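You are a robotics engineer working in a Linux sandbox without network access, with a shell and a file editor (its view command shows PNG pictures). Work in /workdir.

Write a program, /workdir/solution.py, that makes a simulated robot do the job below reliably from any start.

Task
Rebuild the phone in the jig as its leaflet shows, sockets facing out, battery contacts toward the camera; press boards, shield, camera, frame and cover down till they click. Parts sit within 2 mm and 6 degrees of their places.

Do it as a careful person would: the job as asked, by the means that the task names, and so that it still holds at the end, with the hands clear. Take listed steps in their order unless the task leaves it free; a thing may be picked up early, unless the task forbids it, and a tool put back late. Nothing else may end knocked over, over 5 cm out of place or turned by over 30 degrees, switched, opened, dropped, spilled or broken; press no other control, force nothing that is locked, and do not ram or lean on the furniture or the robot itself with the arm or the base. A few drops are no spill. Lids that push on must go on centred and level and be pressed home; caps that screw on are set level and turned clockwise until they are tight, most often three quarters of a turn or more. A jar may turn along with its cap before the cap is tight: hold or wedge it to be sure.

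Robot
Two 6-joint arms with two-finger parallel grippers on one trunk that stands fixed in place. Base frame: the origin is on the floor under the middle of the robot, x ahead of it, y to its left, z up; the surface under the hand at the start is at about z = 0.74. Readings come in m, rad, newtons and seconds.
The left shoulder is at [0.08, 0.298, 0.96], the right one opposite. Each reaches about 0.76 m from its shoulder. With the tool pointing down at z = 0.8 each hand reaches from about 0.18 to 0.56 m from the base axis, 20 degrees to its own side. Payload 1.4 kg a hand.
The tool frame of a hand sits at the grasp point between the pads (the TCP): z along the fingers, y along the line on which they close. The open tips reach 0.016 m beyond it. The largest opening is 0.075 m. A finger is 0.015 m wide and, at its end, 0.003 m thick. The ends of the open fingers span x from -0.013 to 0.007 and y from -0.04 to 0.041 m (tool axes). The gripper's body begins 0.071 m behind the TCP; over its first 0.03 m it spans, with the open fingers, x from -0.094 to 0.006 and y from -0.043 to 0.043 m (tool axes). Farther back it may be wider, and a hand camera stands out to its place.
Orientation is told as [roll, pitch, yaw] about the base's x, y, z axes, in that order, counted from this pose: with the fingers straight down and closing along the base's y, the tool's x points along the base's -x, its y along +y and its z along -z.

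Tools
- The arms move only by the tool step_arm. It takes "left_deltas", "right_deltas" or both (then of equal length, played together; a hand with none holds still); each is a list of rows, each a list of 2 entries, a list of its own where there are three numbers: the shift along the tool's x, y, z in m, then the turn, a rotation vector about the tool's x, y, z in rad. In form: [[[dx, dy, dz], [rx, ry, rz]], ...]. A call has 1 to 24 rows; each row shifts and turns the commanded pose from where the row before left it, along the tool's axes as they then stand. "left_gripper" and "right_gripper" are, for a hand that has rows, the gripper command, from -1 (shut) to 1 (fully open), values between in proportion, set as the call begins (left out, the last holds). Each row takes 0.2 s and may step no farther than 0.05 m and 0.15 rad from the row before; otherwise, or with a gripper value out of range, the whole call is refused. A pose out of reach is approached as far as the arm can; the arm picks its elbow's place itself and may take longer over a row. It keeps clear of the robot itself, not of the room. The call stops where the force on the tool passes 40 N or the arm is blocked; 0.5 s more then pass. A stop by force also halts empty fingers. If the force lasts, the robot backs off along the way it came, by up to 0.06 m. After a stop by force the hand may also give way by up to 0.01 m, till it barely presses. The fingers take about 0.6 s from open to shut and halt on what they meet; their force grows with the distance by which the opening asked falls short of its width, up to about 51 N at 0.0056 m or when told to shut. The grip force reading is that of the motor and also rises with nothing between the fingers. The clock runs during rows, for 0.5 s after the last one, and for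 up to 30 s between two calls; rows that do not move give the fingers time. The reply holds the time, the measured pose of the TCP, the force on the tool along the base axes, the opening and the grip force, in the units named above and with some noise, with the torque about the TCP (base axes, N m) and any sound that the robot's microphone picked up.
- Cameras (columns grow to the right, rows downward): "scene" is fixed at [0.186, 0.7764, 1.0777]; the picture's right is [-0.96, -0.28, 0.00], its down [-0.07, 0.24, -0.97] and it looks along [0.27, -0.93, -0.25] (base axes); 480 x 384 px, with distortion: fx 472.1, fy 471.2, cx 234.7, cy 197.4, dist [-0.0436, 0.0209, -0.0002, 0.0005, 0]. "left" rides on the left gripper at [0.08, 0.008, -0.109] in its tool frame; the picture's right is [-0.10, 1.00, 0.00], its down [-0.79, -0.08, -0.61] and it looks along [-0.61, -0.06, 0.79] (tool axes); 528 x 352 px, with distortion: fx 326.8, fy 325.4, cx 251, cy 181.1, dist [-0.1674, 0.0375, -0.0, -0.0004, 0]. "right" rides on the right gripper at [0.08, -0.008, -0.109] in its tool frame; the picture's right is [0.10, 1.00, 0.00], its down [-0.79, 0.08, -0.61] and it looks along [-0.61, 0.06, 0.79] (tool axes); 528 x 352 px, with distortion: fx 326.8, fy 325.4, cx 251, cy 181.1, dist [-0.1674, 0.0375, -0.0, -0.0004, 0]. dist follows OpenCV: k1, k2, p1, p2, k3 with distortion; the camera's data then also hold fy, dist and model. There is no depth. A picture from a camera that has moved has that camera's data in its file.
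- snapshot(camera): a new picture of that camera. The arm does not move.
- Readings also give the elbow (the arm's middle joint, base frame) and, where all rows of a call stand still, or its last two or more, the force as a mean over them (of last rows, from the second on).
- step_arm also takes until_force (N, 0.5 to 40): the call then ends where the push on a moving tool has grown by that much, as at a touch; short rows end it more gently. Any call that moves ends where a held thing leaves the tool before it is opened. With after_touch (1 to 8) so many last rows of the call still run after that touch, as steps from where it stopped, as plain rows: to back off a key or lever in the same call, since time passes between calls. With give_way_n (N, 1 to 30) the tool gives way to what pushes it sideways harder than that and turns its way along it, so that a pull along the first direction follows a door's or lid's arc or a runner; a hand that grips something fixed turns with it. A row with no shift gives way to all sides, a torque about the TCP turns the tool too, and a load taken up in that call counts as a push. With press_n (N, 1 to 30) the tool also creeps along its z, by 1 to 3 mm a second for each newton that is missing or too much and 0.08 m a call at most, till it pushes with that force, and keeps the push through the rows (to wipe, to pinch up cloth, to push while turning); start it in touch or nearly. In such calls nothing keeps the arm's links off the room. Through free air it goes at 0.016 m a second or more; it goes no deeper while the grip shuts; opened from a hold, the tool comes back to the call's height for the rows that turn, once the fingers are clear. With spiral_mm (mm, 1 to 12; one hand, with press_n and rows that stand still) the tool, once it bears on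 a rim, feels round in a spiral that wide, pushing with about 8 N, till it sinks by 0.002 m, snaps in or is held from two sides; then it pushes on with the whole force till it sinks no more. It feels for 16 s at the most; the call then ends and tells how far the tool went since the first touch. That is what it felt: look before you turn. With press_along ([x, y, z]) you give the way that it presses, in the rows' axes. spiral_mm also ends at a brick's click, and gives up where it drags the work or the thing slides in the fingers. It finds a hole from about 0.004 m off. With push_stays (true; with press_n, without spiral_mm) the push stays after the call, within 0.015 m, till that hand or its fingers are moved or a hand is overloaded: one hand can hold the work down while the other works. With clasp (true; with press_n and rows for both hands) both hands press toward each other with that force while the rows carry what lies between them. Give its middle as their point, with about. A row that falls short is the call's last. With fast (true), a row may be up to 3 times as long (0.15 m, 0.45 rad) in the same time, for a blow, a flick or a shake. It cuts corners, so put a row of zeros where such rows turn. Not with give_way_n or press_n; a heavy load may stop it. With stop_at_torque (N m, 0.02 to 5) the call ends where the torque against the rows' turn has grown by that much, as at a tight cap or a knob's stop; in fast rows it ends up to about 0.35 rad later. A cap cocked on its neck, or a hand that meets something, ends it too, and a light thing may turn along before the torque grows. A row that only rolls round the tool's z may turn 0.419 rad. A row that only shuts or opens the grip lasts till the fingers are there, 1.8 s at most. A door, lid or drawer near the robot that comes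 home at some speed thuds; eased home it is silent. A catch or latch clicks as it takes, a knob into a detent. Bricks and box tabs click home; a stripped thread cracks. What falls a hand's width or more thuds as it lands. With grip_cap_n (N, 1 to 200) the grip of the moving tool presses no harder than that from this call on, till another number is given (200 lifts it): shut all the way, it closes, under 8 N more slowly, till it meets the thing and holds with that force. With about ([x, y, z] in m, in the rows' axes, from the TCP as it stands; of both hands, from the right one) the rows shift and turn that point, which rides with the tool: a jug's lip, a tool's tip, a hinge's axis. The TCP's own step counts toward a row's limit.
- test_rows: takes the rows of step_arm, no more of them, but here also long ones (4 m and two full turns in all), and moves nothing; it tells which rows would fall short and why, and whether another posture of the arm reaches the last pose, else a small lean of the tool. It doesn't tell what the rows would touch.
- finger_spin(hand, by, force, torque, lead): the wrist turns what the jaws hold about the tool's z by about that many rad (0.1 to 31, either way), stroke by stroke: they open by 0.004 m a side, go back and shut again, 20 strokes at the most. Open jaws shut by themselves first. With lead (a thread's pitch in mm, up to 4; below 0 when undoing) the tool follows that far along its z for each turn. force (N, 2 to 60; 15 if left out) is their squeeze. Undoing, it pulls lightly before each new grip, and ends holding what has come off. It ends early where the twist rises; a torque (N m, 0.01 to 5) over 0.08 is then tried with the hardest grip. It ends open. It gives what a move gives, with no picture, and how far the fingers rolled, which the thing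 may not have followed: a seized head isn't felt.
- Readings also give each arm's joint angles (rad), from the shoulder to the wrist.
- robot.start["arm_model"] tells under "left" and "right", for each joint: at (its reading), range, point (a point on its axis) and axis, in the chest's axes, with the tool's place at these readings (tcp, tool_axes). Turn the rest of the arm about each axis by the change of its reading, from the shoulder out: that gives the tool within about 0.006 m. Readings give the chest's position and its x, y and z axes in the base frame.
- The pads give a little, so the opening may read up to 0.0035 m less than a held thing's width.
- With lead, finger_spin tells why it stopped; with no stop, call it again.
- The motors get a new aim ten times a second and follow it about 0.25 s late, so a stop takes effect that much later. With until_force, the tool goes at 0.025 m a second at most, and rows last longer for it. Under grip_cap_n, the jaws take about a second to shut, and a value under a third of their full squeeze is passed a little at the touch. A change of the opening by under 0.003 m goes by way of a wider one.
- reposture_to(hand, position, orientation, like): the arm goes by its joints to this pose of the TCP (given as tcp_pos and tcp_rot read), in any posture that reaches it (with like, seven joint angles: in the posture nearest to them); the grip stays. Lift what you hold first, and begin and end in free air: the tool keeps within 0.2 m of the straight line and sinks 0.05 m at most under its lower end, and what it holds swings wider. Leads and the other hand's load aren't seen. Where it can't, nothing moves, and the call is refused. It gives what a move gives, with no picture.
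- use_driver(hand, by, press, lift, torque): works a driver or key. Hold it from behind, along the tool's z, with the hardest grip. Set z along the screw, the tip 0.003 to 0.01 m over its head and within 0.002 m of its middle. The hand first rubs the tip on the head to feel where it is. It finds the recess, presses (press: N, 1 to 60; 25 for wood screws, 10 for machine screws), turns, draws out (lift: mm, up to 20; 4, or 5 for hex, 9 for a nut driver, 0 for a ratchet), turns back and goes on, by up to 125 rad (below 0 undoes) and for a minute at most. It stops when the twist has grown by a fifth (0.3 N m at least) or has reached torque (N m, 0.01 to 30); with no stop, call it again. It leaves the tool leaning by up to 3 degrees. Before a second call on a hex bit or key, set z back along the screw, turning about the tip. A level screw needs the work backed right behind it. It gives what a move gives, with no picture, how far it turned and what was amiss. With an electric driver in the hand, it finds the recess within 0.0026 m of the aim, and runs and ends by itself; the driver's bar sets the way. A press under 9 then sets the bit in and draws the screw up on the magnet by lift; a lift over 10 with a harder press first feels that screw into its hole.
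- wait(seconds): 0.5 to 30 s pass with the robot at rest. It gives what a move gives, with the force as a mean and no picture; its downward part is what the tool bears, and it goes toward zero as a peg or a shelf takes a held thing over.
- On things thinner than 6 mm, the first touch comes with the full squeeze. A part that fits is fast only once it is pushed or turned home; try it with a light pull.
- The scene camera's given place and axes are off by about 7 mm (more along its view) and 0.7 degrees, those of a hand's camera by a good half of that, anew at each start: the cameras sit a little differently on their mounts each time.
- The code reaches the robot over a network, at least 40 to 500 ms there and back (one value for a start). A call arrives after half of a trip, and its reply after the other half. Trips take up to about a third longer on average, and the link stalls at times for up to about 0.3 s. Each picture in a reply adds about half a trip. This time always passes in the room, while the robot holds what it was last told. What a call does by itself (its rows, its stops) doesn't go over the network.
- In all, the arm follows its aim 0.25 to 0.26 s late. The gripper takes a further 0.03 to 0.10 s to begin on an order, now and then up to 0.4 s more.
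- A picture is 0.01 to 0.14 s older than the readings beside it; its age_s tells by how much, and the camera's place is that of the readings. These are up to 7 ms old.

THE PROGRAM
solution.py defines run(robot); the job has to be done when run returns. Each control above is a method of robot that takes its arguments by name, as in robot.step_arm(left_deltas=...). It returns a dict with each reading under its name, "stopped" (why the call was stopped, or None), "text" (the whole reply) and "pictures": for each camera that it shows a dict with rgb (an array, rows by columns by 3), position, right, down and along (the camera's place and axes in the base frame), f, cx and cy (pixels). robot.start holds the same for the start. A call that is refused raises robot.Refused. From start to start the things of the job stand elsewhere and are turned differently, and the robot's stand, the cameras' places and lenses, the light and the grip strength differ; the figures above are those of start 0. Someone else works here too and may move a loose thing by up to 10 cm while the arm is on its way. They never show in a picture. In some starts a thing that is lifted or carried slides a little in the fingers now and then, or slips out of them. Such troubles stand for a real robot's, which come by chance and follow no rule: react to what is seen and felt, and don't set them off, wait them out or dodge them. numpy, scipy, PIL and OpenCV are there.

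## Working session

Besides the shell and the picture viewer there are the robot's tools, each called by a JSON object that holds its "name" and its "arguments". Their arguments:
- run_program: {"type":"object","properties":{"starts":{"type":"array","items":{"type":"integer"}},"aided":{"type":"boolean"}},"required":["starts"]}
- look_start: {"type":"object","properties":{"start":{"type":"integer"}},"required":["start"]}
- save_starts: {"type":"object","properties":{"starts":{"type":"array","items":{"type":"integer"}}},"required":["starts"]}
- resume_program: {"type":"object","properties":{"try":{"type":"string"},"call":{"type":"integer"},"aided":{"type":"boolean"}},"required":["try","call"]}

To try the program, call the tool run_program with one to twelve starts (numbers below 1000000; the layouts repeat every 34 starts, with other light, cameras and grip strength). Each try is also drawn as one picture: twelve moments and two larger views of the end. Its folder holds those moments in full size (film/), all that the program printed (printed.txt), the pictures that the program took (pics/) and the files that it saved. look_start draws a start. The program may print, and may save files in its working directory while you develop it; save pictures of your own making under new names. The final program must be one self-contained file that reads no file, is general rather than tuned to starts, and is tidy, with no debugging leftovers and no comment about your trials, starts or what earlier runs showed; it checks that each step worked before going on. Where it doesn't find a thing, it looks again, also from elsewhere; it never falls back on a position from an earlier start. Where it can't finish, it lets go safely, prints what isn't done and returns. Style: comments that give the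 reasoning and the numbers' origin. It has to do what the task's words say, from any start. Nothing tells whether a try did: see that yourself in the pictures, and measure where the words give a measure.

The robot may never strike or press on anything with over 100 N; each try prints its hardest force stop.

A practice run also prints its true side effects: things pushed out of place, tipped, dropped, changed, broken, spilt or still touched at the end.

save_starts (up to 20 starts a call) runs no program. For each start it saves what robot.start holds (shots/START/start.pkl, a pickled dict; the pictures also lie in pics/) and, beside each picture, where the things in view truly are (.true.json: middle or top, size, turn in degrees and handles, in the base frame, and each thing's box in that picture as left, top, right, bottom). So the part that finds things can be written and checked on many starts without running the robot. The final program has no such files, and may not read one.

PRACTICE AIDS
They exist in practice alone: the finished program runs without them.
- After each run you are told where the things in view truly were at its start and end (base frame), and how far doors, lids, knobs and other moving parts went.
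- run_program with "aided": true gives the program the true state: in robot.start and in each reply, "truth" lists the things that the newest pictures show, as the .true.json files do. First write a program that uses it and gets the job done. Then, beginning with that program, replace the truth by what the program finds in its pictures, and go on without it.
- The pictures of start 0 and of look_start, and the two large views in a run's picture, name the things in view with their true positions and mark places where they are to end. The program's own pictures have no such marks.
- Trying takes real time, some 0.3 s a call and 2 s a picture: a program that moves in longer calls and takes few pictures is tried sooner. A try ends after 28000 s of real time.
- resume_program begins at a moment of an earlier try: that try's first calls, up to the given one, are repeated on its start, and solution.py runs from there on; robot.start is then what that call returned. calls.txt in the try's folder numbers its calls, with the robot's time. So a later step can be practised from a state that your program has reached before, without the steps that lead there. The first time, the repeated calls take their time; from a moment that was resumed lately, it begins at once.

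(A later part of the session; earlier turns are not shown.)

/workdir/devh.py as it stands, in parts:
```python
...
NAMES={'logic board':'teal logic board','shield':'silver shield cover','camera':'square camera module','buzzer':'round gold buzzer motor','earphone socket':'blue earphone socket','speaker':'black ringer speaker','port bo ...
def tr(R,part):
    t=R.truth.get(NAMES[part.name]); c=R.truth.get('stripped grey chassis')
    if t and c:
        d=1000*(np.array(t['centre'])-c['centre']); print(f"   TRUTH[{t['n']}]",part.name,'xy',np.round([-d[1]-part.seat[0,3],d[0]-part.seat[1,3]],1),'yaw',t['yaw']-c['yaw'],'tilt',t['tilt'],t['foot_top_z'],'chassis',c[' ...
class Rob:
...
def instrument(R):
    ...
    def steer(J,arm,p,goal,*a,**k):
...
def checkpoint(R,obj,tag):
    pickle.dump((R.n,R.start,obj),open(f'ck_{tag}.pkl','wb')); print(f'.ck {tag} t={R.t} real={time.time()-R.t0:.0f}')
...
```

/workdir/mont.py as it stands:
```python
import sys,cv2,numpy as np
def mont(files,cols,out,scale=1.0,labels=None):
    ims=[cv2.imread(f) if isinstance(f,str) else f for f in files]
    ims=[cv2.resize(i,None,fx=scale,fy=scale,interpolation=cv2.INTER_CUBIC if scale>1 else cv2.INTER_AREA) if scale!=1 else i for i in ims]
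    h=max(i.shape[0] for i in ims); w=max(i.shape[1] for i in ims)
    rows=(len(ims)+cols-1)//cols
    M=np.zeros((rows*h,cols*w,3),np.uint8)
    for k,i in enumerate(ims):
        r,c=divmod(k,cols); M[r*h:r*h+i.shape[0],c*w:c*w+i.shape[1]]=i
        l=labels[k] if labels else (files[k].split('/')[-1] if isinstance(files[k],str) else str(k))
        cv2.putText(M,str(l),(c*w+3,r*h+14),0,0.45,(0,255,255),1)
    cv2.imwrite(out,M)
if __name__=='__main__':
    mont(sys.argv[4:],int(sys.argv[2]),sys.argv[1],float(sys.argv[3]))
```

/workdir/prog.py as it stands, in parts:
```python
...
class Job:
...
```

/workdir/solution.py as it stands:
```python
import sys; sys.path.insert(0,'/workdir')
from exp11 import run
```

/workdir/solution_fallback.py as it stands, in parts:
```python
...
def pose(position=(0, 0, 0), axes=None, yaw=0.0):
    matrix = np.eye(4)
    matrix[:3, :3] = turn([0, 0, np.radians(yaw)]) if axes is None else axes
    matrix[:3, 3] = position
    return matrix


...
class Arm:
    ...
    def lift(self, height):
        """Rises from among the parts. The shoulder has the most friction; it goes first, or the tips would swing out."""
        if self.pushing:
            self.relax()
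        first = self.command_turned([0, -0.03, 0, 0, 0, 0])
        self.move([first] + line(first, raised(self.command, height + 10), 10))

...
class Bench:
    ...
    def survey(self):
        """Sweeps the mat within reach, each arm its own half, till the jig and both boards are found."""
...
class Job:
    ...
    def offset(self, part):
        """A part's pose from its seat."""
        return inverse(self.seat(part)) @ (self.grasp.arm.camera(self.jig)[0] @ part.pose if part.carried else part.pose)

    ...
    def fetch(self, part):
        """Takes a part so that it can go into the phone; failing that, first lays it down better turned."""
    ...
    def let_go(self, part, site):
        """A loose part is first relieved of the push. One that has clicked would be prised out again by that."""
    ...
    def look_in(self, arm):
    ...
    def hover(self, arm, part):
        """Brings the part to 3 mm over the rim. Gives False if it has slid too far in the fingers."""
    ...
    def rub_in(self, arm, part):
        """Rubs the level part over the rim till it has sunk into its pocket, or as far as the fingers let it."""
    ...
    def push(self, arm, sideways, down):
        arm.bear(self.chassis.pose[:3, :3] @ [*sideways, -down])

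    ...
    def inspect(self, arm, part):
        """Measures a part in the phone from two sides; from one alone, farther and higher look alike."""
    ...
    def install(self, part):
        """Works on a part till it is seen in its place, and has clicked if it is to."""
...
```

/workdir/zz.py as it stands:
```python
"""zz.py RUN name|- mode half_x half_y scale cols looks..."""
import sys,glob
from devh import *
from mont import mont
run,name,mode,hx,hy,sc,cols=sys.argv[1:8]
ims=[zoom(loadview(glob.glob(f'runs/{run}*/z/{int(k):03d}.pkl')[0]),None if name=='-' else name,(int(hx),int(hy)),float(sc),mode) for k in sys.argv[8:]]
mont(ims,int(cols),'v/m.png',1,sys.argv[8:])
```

```bash
cd /workdir; for r in runs/02[5-9]* runs/03*; do echo "== $r"; grep -h -i "buzzer" $r/printed.txt | grep -i -E "truth|TR|tilt" | awk '!s[$0]++' | tail -12; done 2>/dev/null | cut -c1-220 | head -150
```

```text
== runs/025_start41
   TRUTH[245] buzzer xy [-0.1 -0.5] yaw -6.0 tilt 7 [0.767, 0.774] chassis [0.523, -0.002, 0.767] -90.0
== runs/026_start41
== runs/027_start41
== runs/028_start42
== runs/028_start43
== runs/029_start43
== runs/030_start34
   TRUTH[96] buzzer xy [-0.1  0.5] yaw 14.0 tilt 7 [0.767, 0.773] chassis [0.523, 0.048, 0.767] -90.0
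   TRUTH[132] buzzer xy [-0.1 -0.5] yaw 14.0 tilt 6 [0.767, 0.773] chassis [0.523, 0.048, 0.767] -90.0
   TRUTH[207] buzzer xy [-0.1  0.5] yaw 11.0 tilt 7 [0.767, 0.773] chassis [0.523, 0.048, 0.767] -90.0
   TRUTH[241] buzzer xy [-0.1 -0.5] yaw 10.0 tilt 7 [0.767, 0.773] chassis [0.523, 0.048, 0.767] -90.0
   TRUTH[315] buzzer xy [-2.1 -0.5] yaw -2.0 tilt 18 [0.767, 0.776] chassis [0.523, 0.048, 0.767] -90.0
   TRUTH[347] buzzer xy [-2.1 -0.5] yaw -8.0 tilt 17 [0.767, 0.775] chassis [0.523, 0.048, 0.767] -90.0
   TRUTH[426] buzzer xy [-0.1  0.5] yaw -13.0 tilt 8 [0.767, 0.773] chassis [0.523, 0.048, 0.767] -90.0
   TRUTH[461] buzzer xy [-0.1 -0.5] yaw -12.0 tilt 7 [0.767, 0.773] chassis [0.523, 0.048, 0.767] -90.0
   TRUTH[484] buzzer xy [-1.1 -4.5] yaw 18.0 tilt 8 [0.768, 0.775] chassis [0.523, 0.048, 0.767] -90.0
prog.Trouble: the buzzer does not get into its place
== runs/031_start34
prog.Trouble: the buzzer is not where it was
== runs/032_start34
prog.Trouble: the buzzer is not where it was
== runs/033_start34
   TRUTH[48] buzzer xy [-0.1  0.5] yaw 1.0 tilt 1 [0.769, 0.774] chassis [0.523, 0.048, 0.767] -90.0
   TRUTH[54] buzzer xy [-0.1  0.5] yaw 1.0 tilt 1 [0.768, 0.773] chassis [0.523, 0.048, 0.767] -90.0
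   TRUTH[60] buzzer xy [-0.1  0.5] yaw 0.0 tilt 1 [0.768, 0.773] chassis [0.523, 0.048, 0.767] -90.0
   TRUTH[66] buzzer xy [-0.1  0.5] yaw 0.0 tilt 1 [0.768, 0.773] chassis [0.523, 0.048, 0.767] -90.0
   TRUTH[72] buzzer xy [-0.1  0.5] yaw 1.0 tilt 1 [0.768, 0.773] chassis [0.523, 0.048, 0.767] -90.0
   TRUTH[78] buzzer xy [-0.1  0.5] yaw 1.0 tilt 1 [0.768, 0.773] chassis [0.523, 0.048, 0.767] -90.0
   TRUTH[84] buzzer xy [-0.1  0.5] yaw 1.0 tilt 1 [0.768, 0.773] chassis [0.523, 0.048, 0.767] -90.0
   TRUTH[90] buzzer xy [-0.1  0.5] yaw 1.0 tilt 1 [0.768, 0.773] chassis [0.523, 0.048, 0.767] -90.0
   TRUTH[96] buzzer xy [-0.1  0.5] yaw 1.0 tilt 1 [0.768, 0.773] chassis [0.523, 0.048, 0.767] -90.0
   TRUTH[97] buzzer xy [-0.1  0.5] yaw 1.0 tilt 1 [0.768, 0.773] chassis [0.523, 0.048, 0.767] -90.0
   TRUTH[104] buzzer xy [-0.1  0.5] yaw 1.0 tilt 1 [0.768, 0.773] chassis [0.523, 0.048, 0.767] -90.0
== runs/034_start35
   TRUTH[212] buzzer xy [-0.1 -0.5] yaw -2.0 tilt 7 [0.767, 0.773] chassis [0.523, -0.002, 0.767] -90.0
== runs/035_start34
   TRUTH[43] buzzer xy [-0.1 -0.5] yaw 0.0 tilt 2 [0.768, 0.773] chassis [0.523, 0.048, 0.767] -90.0
   TRUTH[45] buzzer xy [-0.1  0.5] yaw 0.0 tilt 2 [0.768, 0.773] chassis [0.523, 0.048, 0.767] -90.0
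   TRUTH[47] buzzer xy [-0.1  0.5] yaw 0.0 tilt 2 [0.768, 0.773] chassis [0.523, 0.048, 0.767] -90.0
   TRUTH[49] buzzer xy [-0.1  0.5] yaw 0.0 tilt 2 [0.768, 0.773] chassis [0.523, 0.048, 0.767] -90.0
   TRUTH[51] buzzer xy [-0.1  0.5] yaw 0.0 tilt 2 [0.768, 0.773] chassis [0.523, 0.048, 0.767] -90.0
   TRUTH[58] buzzer xy [-0.1  0.5] yaw 0.0 tilt 6 [0.767, 0.773] chassis [0.523, 0.048, 0.767] -90.0
   TRUTH[76] buzzer xy [-0.1  0.5] yaw -1.0 tilt 6 [0.767, 0.773] chassis [0.523, 0.048, 0.767] -90.0
   TRUTH[78] buzzer xy [-0.1  0.5] yaw -1.0 tilt 6 [0.767, 0.773] chassis [0.523, 0.048, 0.767] -90.0
   TRUTH[80] buzzer xy [-0.1  0.5] yaw -1.0 tilt 6 [0.767, 0.773] chassis [0.523, 0.048, 0.767] -90.0
   TRUTH[82] buzzer xy [-0.1  0.5] yaw -2.0 tilt 5 [0.767, 0.773] chassis [0.523, 0.048, 0.767] -90.0
   TRUTH[84] buzzer xy [-0.1  0.5] yaw -2.0 tilt 5 [0.767, 0.773] chassis [0.523, 0.048, 0.767] -90.0
   TRUTH[90] buzzer xy [-0.1 -0.5] yaw -1.0 tilt 6 [0.767, 0.773] chassis [0.523, 0.048, 0.767] -90.0
== runs/036_start34
   TRUTH[134] buzzer xy [-0.1  0.5] yaw 0.0 tilt 1 [0.768, 0.773] chassis [0.523, 0.048, 0.767] -90.0
   TRUTH[141] buzzer xy [-0.1 -0.5] yaw -20.0 tilt 12 [0.767, 0.774] chassis [0.523, 0.048, 0.767] -90.0
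   TRUTH[178] buzzer xy [0.9 0.5] yaw -22.0 tilt 8 [0.767, 0.773] chassis [0.523, 0.048, 0.767] -90.0
   TRUTH[180] buzzer xy [0.9 0.5] yaw -22.0 tilt 8 [0.767, 0.773] chassis [0.523, 0.048, 0.767] -90.0
   TRUTH[186] buzzer xy [2.9 0.5] yaw -49.0 tilt 18 [0.767, 0.776] chassis [0.523, 0.048, 0.767] -90.0
   TRUTH[203] buzzer xy [-0.1  0.5] yaw -53.0 tilt 1 [0.768, 0.773] chassis [0.523, 0.048, 0.767] -90.0
   TRUTH[205] buzzer xy [-0.1  0.5] yaw -54.0 tilt 14 [0.767, 0.775] chassis [0.523, 0.048, 0.767] -90.0
   TRUTH[211] buzzer xy [-1.1  0.5] yaw -58.0 tilt 10 [0.767, 0.774] chassis [0.523, 0.048, 0.767] -90.0
```

```bash
cd /workdir; cat > exp12.py <<'E'
from devh import *
def tamp(R,J,tool,buz,forces=(2,4)):
    arm=J.grasp.arm
    seat,rim=tool.seat,tool.rim
    tool.seat,tool.rim=pose((18.5,46.5,8.4)),0.6
    J.hover(arm,tool); tr(R,buz)
    for k in range(5):
        J.steer(arm,tool,pose([0,0,-1.5]),5); tr(R,buz)
        if arm.force[2]>3.5 or J.offset(tool)[2,3]<0.2: break
    for f in forces:
        J.push(arm,(0,0),f); J.look_in(arm); tr(R,buz)
    arm.lift(20); J.look_in(arm); print('LIFTED'); tr(R,buz)
    R.wait(seconds=5); J.look_in(arm); tr(R,buz)
    tool.seat,tool.rim=seat,rim
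def run(robot):
    R=Rob(robot); instrument(R); J=Job(R)
    try:
        J.bench.survey()
        p=J.bench.parts[3]; s=J.bench.parts[6]
        J.fetch(p); arm=J.grasp.arm
        J.hover(arm,p); J.rub_in(arm,p); tr(R,p)
        J.let_go(p,J.jig); J.inspect(arm,p)
        J.fetch(s)
        checkpoint(R,J,f'{R.n}')
        tamp(R,J,s,p)
        if R.truth[NAMES['buzzer']]['tilt']>3: tamp(R,J,s,p,(3,6,10))
        checkpoint(R,J,f'{R.n}')
        J.install(s); tr(R,p)
        J.install(J.bench.parts[5]); tr(R,p)
    except Exception: traceback.print_exc(file=sys.stdout)
    print(f'END calls {R.n} real {time.time()-R.t0:.0f}'); print('\n'*3000)
E
printf "import sys; sys.path.insert(0,'/workdir')\nfrom exp12 import run\n" > solution.py; cat sh.sh
```

```text
#!/bin/sh
grep -v '^$\|^ look\|^  creep\|^  steer\|^  weigh\|^\.\|^ sight' /workdir/runs/$1*/printed.txt -h | cut -c1-170
```

{"name": "run_program", "arguments": {"starts": [34], "aided": true}}

```text
start 34: the program ran to its end; ended at 185 s after 121 calls; force stops 0; side effects: ph speaker is still touched; picture: runs/037_start34/film.png
truly, at the start (base frame, m): blue earphone socket middle [0.48, 0.293, 0.756], turned -121.0 degrees; round gold buzzer motor middle [0.431, 0.211, 0.756], turned -121.0 degrees; black ringer speaker middle [0.4, 0.25, 0.756], turned -121.0 degrees; slim black battery middle [0.437, -0.091, 0.757], turned -30.0 degrees; teal logic board middle [0.521, 0.257, 0.756], turned -121.0 degrees; silver shield cover middle [0.494, 0.18, 0.753], turned -121.0 degrees; square camera module middle [0.455, 0.252, 0.758], turned -121.0 degrees; green port board middle [0.433, 0.305, 0.756], turned -121.0 degrees; white middle frame middle [0.549, -0.102, 0.755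], turned -120.0 degrees; red back cover middle [0.502, -0.181, 0.755], turned -120.0 degrees; white parts board middle [0.463, 0.238, 0.747], turned -121.0 degrees; cracked display middle [0.453, 0.453, 0.756], turned -90.0 degrees; black spares board middle [0.453, 0.453, 0.747], turned -90.0 degrees; stripped grey chassis middle [0.523, 0.048, 0.767], turned -90.0 degrees; grey parts board middle [0.503, -0.129, 0.749], turned -120.0 degrees; red scrap tray middle [0.578, 0.438, 0.75], turned -90.0 degrees
truly, at the end (base frame, m): blue earphone socket middle [0.48, 0.293, 0.756], turned -121.0 degrees; round gold buzzer motor middle [0.565, 0.03, 0.772], turned -68.0 degrees; black ringer speaker middle [0.521, 0.004, 0.835], turned -90.0 degrees; slim black battery middle [0.437, -0.091, 0.757], turned -30.0 degrees; teal logic board middle [0.521, 0.257, 0.756], turned -121.0 degrees; silver shield cover middle [0.494, 0.18, 0.753], turned -121.0 degrees; square camera module middle [0.455, 0.252, 0.758], turned -121.0 degrees; green port board middle [0.433, 0.305, 0.756], turned -121.0 degrees; white middle frame middle [0.549, -0.102, 0.755], turned -120.0 degrees; red back cover middle [0.502, -0.181, 0.755], turned -120.0 degrees; stripped grey chassis middle [0.523, 0.048, 0.767], turned -90.0 degrees; grey parts board middle [0.503, -0.129, 0.749], turned -120.0 degrees; phone rebuild leaflet middle [0.782, -0.071, 0.873], turned -96.0 degrees; white parts board middle [0.463, 0.238, 0.747], turned -121.0 degrees
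```

```bash
cd /workdir; grep -v '^$' runs/037*/printed.txt | cut -c1-260 | sed -n 1,140p
```

```text
 sight[3] left jig True (array([532.,  42., 764.]), -89.3)
 sight[3] left white board True (array([452., 234., 740.]), -119.6)
 sight[3] left grey board True (array([ 500., -132.,  740.]), -118.5)
pick[3] buzzer left 0 30
 look[5] l 0.2s q0.72 d [ 1.2 -3.5 -1.3  0.6 -0.   0.4] whi0.76 log0.66 shi0.66 cam0.66 buz0.73 ear0.81 fin0.61
  creep[8] (-1.7 4.1 13.4) (-0.4 2.3 4.0) (-0.4 0.3 0.9) rot [ 0.2 -0.  -0.3]
 look[9] l 0.3s q0.69 d [ 1.  -0.4  1.4 -0.  -0.1  0.1] whi0.75 log0.53 shi0.80 cam0.64 buz0.76 ear0.81 por0.61 spe0.83 fin0.62
  creep[14] (-0.6 1.4 9.6) (-0.2 -0.9 2.5) (0.1 -1.3 -0.8) (0.1 -1.4 -0.9) (-0.3 -1.2 -0.8) (-0.7 0.0 -0.2) rot [-0.4 -0.1 -0. ]
 look[15] l 0.2s q0.67 d [-0.2 -0.1 -0.1 -0.  -0.  -0.1] whi0.62 log0.56 shi0.77 cam0.63 buz0.77 ear0.84 por0.63 spe0.82 fin0.63
 look[17] l 0.2s q0.66 d [-0.   0.2 -0.3  0.1  0.   0. ] whi0.62 log0.55 shi0.75 cam0.67 buz0.73 ear0.82 por0.62 spe0.82 fin0.75
picked[18] tip [-0.2 -0.1  1. ] rot [-0.5 -0.  -0.2] 9.5
 look[20] l 0.2s q0.56 d [ 1.   3.5 -2.3  0.4  0.1  0. ] jig0.61 cha0.53 fin0.65 buz0.60
.look[20]  edge [-4.1  1.9 48.6  1.   0.  -0.6] F [-5.7  4.4  0. ] tips [-0.1 -0.2  1. ] 9.5
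  creep[22] (-0.8 2.2 10.0) (-0.3 -1.5 -0.5) rot [-0.6  0.3  0.2]
 look[23] l 0.2s q0.61 d [ 0.4  0.5 -0.3  0.3  0.2  0. ] jig0.58 cha0.61 fin0.75 buz0.74
.look[23]  edge [-1.  -0.8  8.3 -0.5  0.9  0.6] F [ 0.9 -0.1  0.4] tips [-0.2 -0.2  1. ] 9.5
  creep[26] (-1.4 -1.1 4.6) (-1.4 -1.4 1.9) (1.5 2.4 1.5) (0.1 0.4 -0.0) rot [-0.4  0.6  0.6]
 look[27] l 0.2s q0.57 d [-0.1  0.2 -0.3  0.1  0.  -0. ] jig0.57 cha0.57 fin0.72 buz0.74
.look[27]  edge [ 0.1  0.6  3.2 -0.4  1.   0.6] F [ 3.6 -2.4  1.3] tips [-0.2 -0.2  1. ] 9.5
hover[27]  edge [ 0.1  0.6  3.2 -0.4  1.   0.6] F [ 3.6 -2.4  1.3] tips [-0.2 -0.2  1. ] 9.5
 look[33] l 0.2s q0.57 d [-0.4 -0.6  0.6  0.1  0.1 -0.1] jig0.60 cha0.57 fin0.71 buz0.70
.look[33]  edge [-0.  -0.4  0.1 -0.4  1.4  0.5] F [-4.1  3.4  1.5] tips [-0.1 -0.2  1. ] 9.5
  steer[33] (0.1 0.6 3.2|2.4 3.6 1.3) (-0.3 -0.3 0.8|0.4 0.4 1.1) (-0.4 -0.5 -0.0|1.4 2.5 -0.4) (-0.4 -0.5 -0.1|-0.3 0.1 1.4) (-0.9 -0.4 -0.2|-1.4 -2.4 0.7) (-0.7 -0.5 -0.4|-3.4 -4.1 1.5)
rubbed[33]  edge [-0.  -0.4  0.1 -0.4  1.4  0.5] F [-4.1  3.4  1.5] tips [-0.1 -0.2  1. ] 9.5
   TRUTH[33] buzzer xy [-0.1 -0.5] yaw 1.0 tilt 2 [0.768, 0.773] chassis [0.523, 0.048, 0.767] -90.0
 look[38] l 0.2s q0.65 d [-1.   0.8  0.6  0.2 -0.2 -0. ] jig0.67 cha0.63 buz0.78 fin0.84
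 look[40] l 0.3s q0.63 d [-0.   0.5 -0.6  0.5 -0.2  0.4] jig0.49 cha0.65 buz0.80 fin0.78
  weigh 35.7 [ 0.1  0.1  0.  -0.3  0.   0. ]
  weigh 36.3 [ 0.1 -0.1  0.2 -1.1  0.  -0.1]
  weigh 34.2 [ 0.3 -0.2  0.3 -0.9 -3.6 -0.2]
  weigh 32.4 [ 0.2  0.   0.3  1.  -2.4 -0.2]
  weigh 30.4 [-0.1  0.1  0.3  2.2  0.6  0.2]
  weigh 32.9 [-0.2  0.   0.3  1.7  2.6  0.6]
  weigh 33.0 [-0.3 -0.2  0.4 -0.1  3.1  0.3]
  weigh 33.0 [-0.3 -0.4  0.4 -2.1  2.  -0.1]
  weigh 33.2 [-0.1 -0.4  0.4 -3.  -0.2  0. ]
  weigh 34.4 [ 0.1 -0.3  0.4 -2.4 -2.4 -0.1]
INSPECT[40] buzzer [ 0.1  0.1  0.  -0.3  0.   0. ] sd [0.2 0.2 0.1 0.8 0.9 2. ] False 0
   TRUTH[40] buzzer xy [-0.1  0.5] yaw 0.0 tilt 2 [0.768, 0.773] chassis [0.523, 0.048, 0.767] -90.0
pick[40] speaker left 0 20
 look[42] l 0.2s q0.69 d [ 0.9 -2.   0.7 -0.2 -0.1  0.1] whi0.72 log0.57 shi0.64 cam0.72 ear0.76 por0.56 spe0.86 fin0.69
  creep[45] (-1.5 5.9 13.2) (0.3 0.4 3.2) (0.7 -1.6 0.1) rot [-0.4 -0.1 -0.1]
 look[46] l 0.2s q0.69 d [ 0.8 -0.1  0.9 -0.1 -0.1  0.1] whi0.67 log0.60 shi0.64 cam0.80 ear0.77 por0.61 spe0.87 fin0.68
  creep[49] (0.3 -0.9 8.2) (-0.6 0.6 2.4) (-0.7 0.7 1.9) (-0.6 0.0 0.0) rot [-0.2  0.1 -0. ]
 look[50] l 0.2s q0.67 d [-0.  -0.4  0.2 -0.1 -0.  -0. ] whi0.67 log0.56 shi0.71 cam0.70 ear0.79 por0.62 spe0.75 fin0.69
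 look[52] l 0.2s q0.66 d [ 0.4  0.  -0.   0.   0.  -0. ] whi0.67 log0.56 shi0.73 cam0.75 ear0.79 por0.61 spe0.63 fin0.73
picked[53] tip [0.  0.2 1.7] rot [ 1.1 -0.   0.2] 16.0
.ck 53 t=69.3 real=87
 look[56] l 1.0s q0.64 d [-0.9 -0.4  4.5 -0.7 -1.1 -0. ] jig0.67 cha0.63 buz0.77 fin0.71 spe0.27
.look[56]  edge [-14.6 -25.8  23.3  -3.9   1.5  -0.2] F [ 6.9 -3.6 -0.3] tips [0.  0.2 1.7] 16.0
hover[56]  edge [-14.6 -25.8  23.3  -3.9   1.5  -0.2] F [ 6.9 -3.6 -0.3] tips [0.  0.2 1.7] 16.0
   TRUTH[56] buzzer xy [-0.1  0.5] yaw 0.0 tilt 2 [0.768, 0.773] chassis [0.523, 0.048, 0.767] -90.0
 look[62] l 2.4s q0.27 d [ 2.4  5.1 -6.6  0.3  0.   0. ] jig0.45 cha0.21 buz0.16 fin0.76 spe0.28
.look[62]  edge [-0.4  0.6 23.1  1.6 -1.3  0.1] F [ 5.4 -3.3  0. ] tips [0.  0.2 1.7] 16.0
  steer[62] (-14.6 -25.8 23.3|3.7 6.9 -0.3) (-0.4 -3.5 22.8|2.7 5.1 -0.8) (-2.1 -4.6 15.2|3.3 6.4 -1.2) (-0.2 -1.2 15.6|-0.7 0.0 -1.0) (3.5 7.1 31.4|-2.1 -4.7 0.5) (-0.5 0.5 23.1|3.4 5.4 -0.0)
   TRUTH[62] buzzer xy [-0.1  0.5] yaw 0.0 tilt 2 [0.768, 0.773] chassis [0.523, 0.048, 0.767] -90.0
 look[68] l 1.7s q0.28 d [ 3.5  5.9 -6.1  0.4  0.3 -0.1] jig0.47 cha0.23 buz0.13 fin0.73 spe0.26
.look[68]  edge [ 1.3 -0.5 18.   1.1 -1.6 -0.1] F [-2.4  1.1  0.5] tips [0.  0.2 1.7] 16.0
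  steer[68] (-0.4 0.6 23.1|3.4 5.4 -0.0) (-5.1 -6.4 7.7|5.2 8.1 -2.3) (1.9 3.3 19.3|0.4 0.6 -0.3) (1.5 2.7 20.8|-4.3 -5.2 0.0) (1.4 0.8 16.0|2.2 3.6 -0.4) (1.2 -0.6 18.0|-1.1 -2.4 0.5)
   TRUTH[68] buzzer xy [-0.1  0.5] yaw 0.0 tilt 2 [0.768, 0.773] chassis [0.523, 0.048, 0.767] -90.0
 look[74] l 1.1s q0.38 d [ 1.8  4.7 -6.5  0.   1.  -0.2] jig0.62 cha0.32 buz0.42 fin0.66 spe0.36
.look[74]  edge [-2.8 -7.6  2.1 -0.9 -0.5  0.1] F [ 3.1 -3.   0.2] tips [0.  0.2 1.7] 16.0
  steer[74] (1.3 -0.5 18.0|-1.1 -2.4 0.5) (1.1 0.6 18.1|-1.8 -3.9 0.0) (-1.1 -3.5 12.3|-4.2 -7.0 -1.1) (-4.4 -9.8 2.1|-5.1 -8.5 2.0) (-3.4 -7.3 2.0|-4.2 -8.5 0.6) (-2.8 -7.7 2.1|3.0 3.1 0.2)
   TRUTH[74] buzzer xy [-0.1  0.5] yaw 3.0 tilt 7 [0.767, 0.773] chassis [0.523, 0.048, 0.767] -90.0
 look[80] l 2.1s q0.34 d [ 2.2  3.3 -4.8 -0.   0.6 -0.3] jig0.54 cha0.30 buz0.27 fin0.67 spe0.26
.look[80]  edge [-0.9 -6.1  0.5 -0.6 -1.1  0.4] F [-19.3   8.7   4.4] tips [0.  0.2 1.7] 16.0
  steer[80] (-2.8 -7.6 2.1|3.0 3.1 0.2) (-2.0 -7.1 2.1|1.4 1.1 1.4) (-0.9 -5.8 2.1|-0.6 -3.2 4.1) (-1.7 -7.1 0.2|2.6 0.9 3.4) (3.2 0.8 10.0|-6.2 -12.5 7.8) (-1.0 -6.1 0.5|-8.9 -19.2 4.4)
   TRUTH[80] buzzer xy [-0.1  0.5] yaw 2.0 tilt 7 [0.767, 0.773] chassis [0.523, 0.048, 0.767] -90.0
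.push[81] [0 0] 2 edge [ 0.4 -3.8  3.9 -0.1 -1.3  0.2] F [-9.7  3.6  5.3] tips [0.  0.2 1.7] 16.0
 look[82] l 1.2s q0.33 d [-0.   4.6 -7.2 -0.1  0.1 -0.8] jig0.49 cha0.29 buz0.34 fin0.68 spe0.23
.look[82]  edge [ 0.4 -3.8  3.9 -0.1 -1.3  0.2] F [-9.7  3.6  5.3] tips [0.  0.2 1.7] 16.0
   TRUTH[82] buzzer xy [-0.1  0.5] yaw 2.0 tilt 7 [0.767, 0.773] chassis [0.523, 0.048, 0.767] -90.0
.push[83] [0 0] 4 edge [-1.2 -6.9 -0.2 -0.8 -0.9  0.1] F [-1.3 -2.2  9.3] tips [0.  0.2 1.7] 16.0
 look[84] l 0.2s q0.35 d [-0.3  3.1 -4.1 -0.2  0.6 -0.3] jig0.55 cha0.31 buz0.31 fin0.66 spe0.38
.look[84]  edge [-1.2 -6.9 -0.2 -0.8 -0.9  0.1] F [-1.3 -2.2  9.3] tips [0.  0.2 1.7] 16.0
   TRUTH[84] buzzer xy [-0.1  0.5] yaw 2.0 tilt 7 [0.767, 0.773] chassis [0.523, 0.048, 0.767] -90.0
   [86] t=110.5  ["left hand out of reach, approached as far as the arm can: row 3 (row 3: the arm can't take that pose from this"]
 look[87] l 1.5s q0.22 d [ 0.2  1.1  1.7  0.1  0.  -0.2] jig0.30 cha0.20 buz0.13 fin0.58 spe0.27
.look[87]  edge [ -9.9 -23.3   4.   -4.1   1.1   0.1] F [-16.5  10.2  -4.1] tips [0.  0.2 1.7] 16.0
LIFTED
   TRUTH[87] buzzer xy [-0.1  0.5] yaw 2.0 tilt 7 [0.767, 0.773] chassis [0.523, 0.048, 0.767] -90.0
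 look[89] l 1.7s q0.39 d [ 1.5  3.4 -4.8 -0.   0.1 -0. ] jig0.60 cha0.33 buz0.28 fin0.62 spe0.29
.look[89]  edge [ -9.9 -23.3   4.   -4.1   1.1   0.1] F [-16.5  10.2  -4.1] tips [0.  0.2 1.7] 16.0
   TRUTH[89] buzzer xy [-0.1  0.5] yaw 2.0 tilt 7 [0.767, 0.773] chassis [0.523, 0.048, 0.767] -90.0
hover[89]  edge [ -9.9 -23.3   4.   -4.1   1.1   0.1] F [-16.5  10.2  -4.1] tips [0.  0.2 1.7] 16.0
   TRUTH[89] buzzer xy [-0.1  0.5] yaw 2.0 tilt 7 [0.767, 0.773] chassis [0.523, 0.048, 0.767] -90.0
 look[95] l 1.0s q0.04 d [-0.4  1.9  1.7  0.2 -0.1 -0. ] jig0.02 cha0.04 buz0.06 fin0.77 spe0.38
.look[95]  edge [14.2 21.4 -0.1  5.1 -3.9  1.8] F [-2.   1.  -3.9] tips [0.  0.2 1.7] 16.0
  steer[95] (-9.9 -23.3 4.0|-10.4 -16.4 -4.1) (6.6 4.4 12.0|0.2 2.2 -3.2) (7.9 10.5 24.5|-3.4 -6.3 0.3) (-9.4 -18.4 -2.2|-10.2 -17.7 -2.5) (-9.4 -19.5 -19.9|-0.1 -1.5 -1.8) (14.2 21.4 -0.1|-1.0 -2.0 -3.9)
   TRUTH[95] buzzer xy [-0.1  0.5] yaw 14.0 tilt 8 [0.767, 0.774] chassis [0.523, 0.048, 0.767] -90.0
.push[96] [0 0] 3 edge [  8.6  10.3 -15.9   2.5  -2.6   2. ] F [-4.   2.2 -3.7] tips [0.  0.2 1.7] 16.0
 look[97] l 2.6s q0.05 d [-1.3 -3.5  0.9 -0.1 -0.   0.1] jig0.06 cha0.04 buz0.21 fin0.77 spe0.37
.look[97]  edge [  8.7  10.3 -15.8   2.5  -2.6   2. ] F [-4.   2.2 -3.7] tips [0.  0.2 1.7] 16.0
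   TRUTH[97] buzzer xy [-0.1  0.5] yaw 14.0 tilt 8 [0.767, 0.774] chassis [0.523, 0.048, 0.767] -90.0
.push[98] [0 0] 6 edge [22.3 34.5 21.7  8.4 -6.1  2.1] F [ 0.9 -1.1  3.1] tips [0.  0.2 1.7] 16.0
 look[99] l 1.6s q0.19 d [ 0.5  2.5  2.8  0.7 -0.3 -0.3] jig0.21 cha0.19 buz0.14 fin0.75 spe0.21
.look[99]  edge [22.3 34.6 21.7  8.4 -6.1  2.1] F [ 0.9 -1.1  3.1] tips [0.  0.2 1.7] 16.0
   TRUTH[99] buzzer xy [-0.1 -1.5] yaw 15.0 tilt 13 [0.767, 0.775] chassis [0.523, 0.048, 0.767] -90.0
.push[100] [0 0] 10 edge [15.8 22.6 14.2  5.7 -4.6  2. ] F [-0.1 -0.3  8.6] tips [0.  0.2 1.7] 16.0
 look[101] l 1.4s q0.21 d [-0.7  1.4  2.3  0.5  0.2 -0.6] jig0.19 cha0.22 buz0.12 fin0.71 spe0.19
.look[101]  edge [15.8 22.6 14.2  5.7 -4.6  2. ] F [-0.1 -0.3  8.6] tips [0.  0.2 1.7] 16.0
   TRUTH[101] buzzer xy [-0.1 -5.5] yaw 22.0 tilt 8 [0.768, 0.775] chassis [0.523, 0.048, 0.767] -90.0
   [102] t=139.8  ['left hand out of reach, approached as far as the arm can: row 7 (row 7: the arm is stretched; short by 0.008 m']
   [103] t=141.0  ['left hand out of reach, approached as far as the arm can: row 3 (row 3: the arm is stretched; short by 0.006 m']
 look[104] l 0.2s q0.04 d [ 4.6  0.1  3.4  0.2 -0.1 -0.2] jig0.01 cha0.08 buz0.02 fin0.72 spe0.32
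.look[104]  edge [20.2 31.2 38.7  8.5 -6.1  2.1] F [-4.3  3.3 -4.3] tips [0.  0.2 1.7] 16.0
LIFTED
   TRUTH[104] buzzer xy [ 0.9 -4.5] yaw 22.0 tilt 8 [0.768, 0.775] chassis [0.523, 0.048, 0.767] -90.0
 look[106] l 1.1s q0.49 d [-7.2  5.2 -0.4  0.   0.3  0.1] jig0.50 cha0.47 buz0.57 fin0.74 spe0.29
.look[106]  edge [14.8 24.4 38.1  8.3 -6.   2.3] F [-4.3  3.3 -4.3] tips [0.  0.2 1.7] 16.0
   TRUTH[106] buzzer xy [ 0.9 -4.5] yaw 22.0 tilt 8 [0.768, 0.775] chassis [0.523, 0.048, 0.767] -90.0
.ck 106 t=146.9 real=217
===== speaker
.ck 106 t=146.9 real=217
.ck 106 t=146.9 real=217
 look[108] l 0.2s q0.67 d [ 0.1  0.6 -7.9  0.5  0.6 -0.3] jig0.64 cha0.68 buz0.67 fin0.78 spe0.31
.look[108]  edge [18.  72.7 50.9  1.  -1.7  1.6] F [ 5.2 -3.1  3.3] tips [0.  0.1 1.8] 16.0
   [109] t=154.8 stopped in row 12 (left hand): the arm was blocked; the commanded pose is now the measured one ['stops so far: 1']
stopped in row 12 (left hand): the arm was blocked; the commanded pose is now the measured one
RECOVER[109] 16.0
   TRUTH[109] speaker xy [18.9 74. ] yaw 2.0 tilt 2 [0.818, 0.824] chassis [0.523, 0.048, 0.767] -90.0
.ck 109 t=154.8 real=229
   [110] t=158.8  ['stops so far: 1']
 look[111] l 0.2s q0.70 d [ 0.6  0.4  0.6  0.2  0.1 -0. ] jig0.65 cha0.71 buz0.69 fin0.80 spe0.34
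.look[111]  edge [22.  49.8 64.5 -1.4  0.6  0.9] F [ 5.4 -4.2  4. ] tips [-0.   0.1  1.8] 16.0
   [112] t=162.2 stopped in row 10 (left hand): the arm was blocked; the commanded pose is now the measured one ['stops so far: 2']
stopped in row 10 (left hand): the arm was blocked; the commanded pose is now the measured one
RECOVER[112] 16.0
   TRUTH[112] speaker xy [22.9 50. ] yaw 1.0 tilt 2 [0.831, 0.837] chassis [0.523, 0.048, 0.767] -90.0
.ck 112 t=162.2 real=239
   [113] t=166.2  ['stops so far: 2']
 look[114] l 0.2s q0.72 d [ 0.3 -0.  -0.4  0.1  0.1  0. ] jig0.69 cha0.72 buz0.72 fin0.81 spe0.35
.look[114]  edge [22.2 40.  60.6 -7.9  1.9  0.7] F [ 4.7 -2.4  2.2] tips [-0.1 -0.4  1.2] 16.0
   [115] t=169.5 stopped in row 9 (left hand): the arm was blocked; the commanded pose is now the measured one ['stops so far: 3']
stopped in row 9 (left hand): the arm was blocked; the commanded pose is now the measured one
RECOVER[115] 16.0
   TRUTH[115] speaker xy [22.9 40. ] yaw 1.0 tilt 3 [0.828, 0.834] chassis [0.523, 0.048, 0.767] -90.0
.ck 115 t=169.5 real=249
   [116] t=173.7  ['stops so far: 3']
 look[117] l 0.2s q0.70 d [ 0.1  0.1 -0.   0.1  0.  -0. ] jig0.64 cha0.72 buz0.71 fin0.78 spe0.38
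```

```bash
cd /workdir; python3 zz.py 037 spe pdr 36 28 5 1 52 56 108 114
```

```text
(no output)
```

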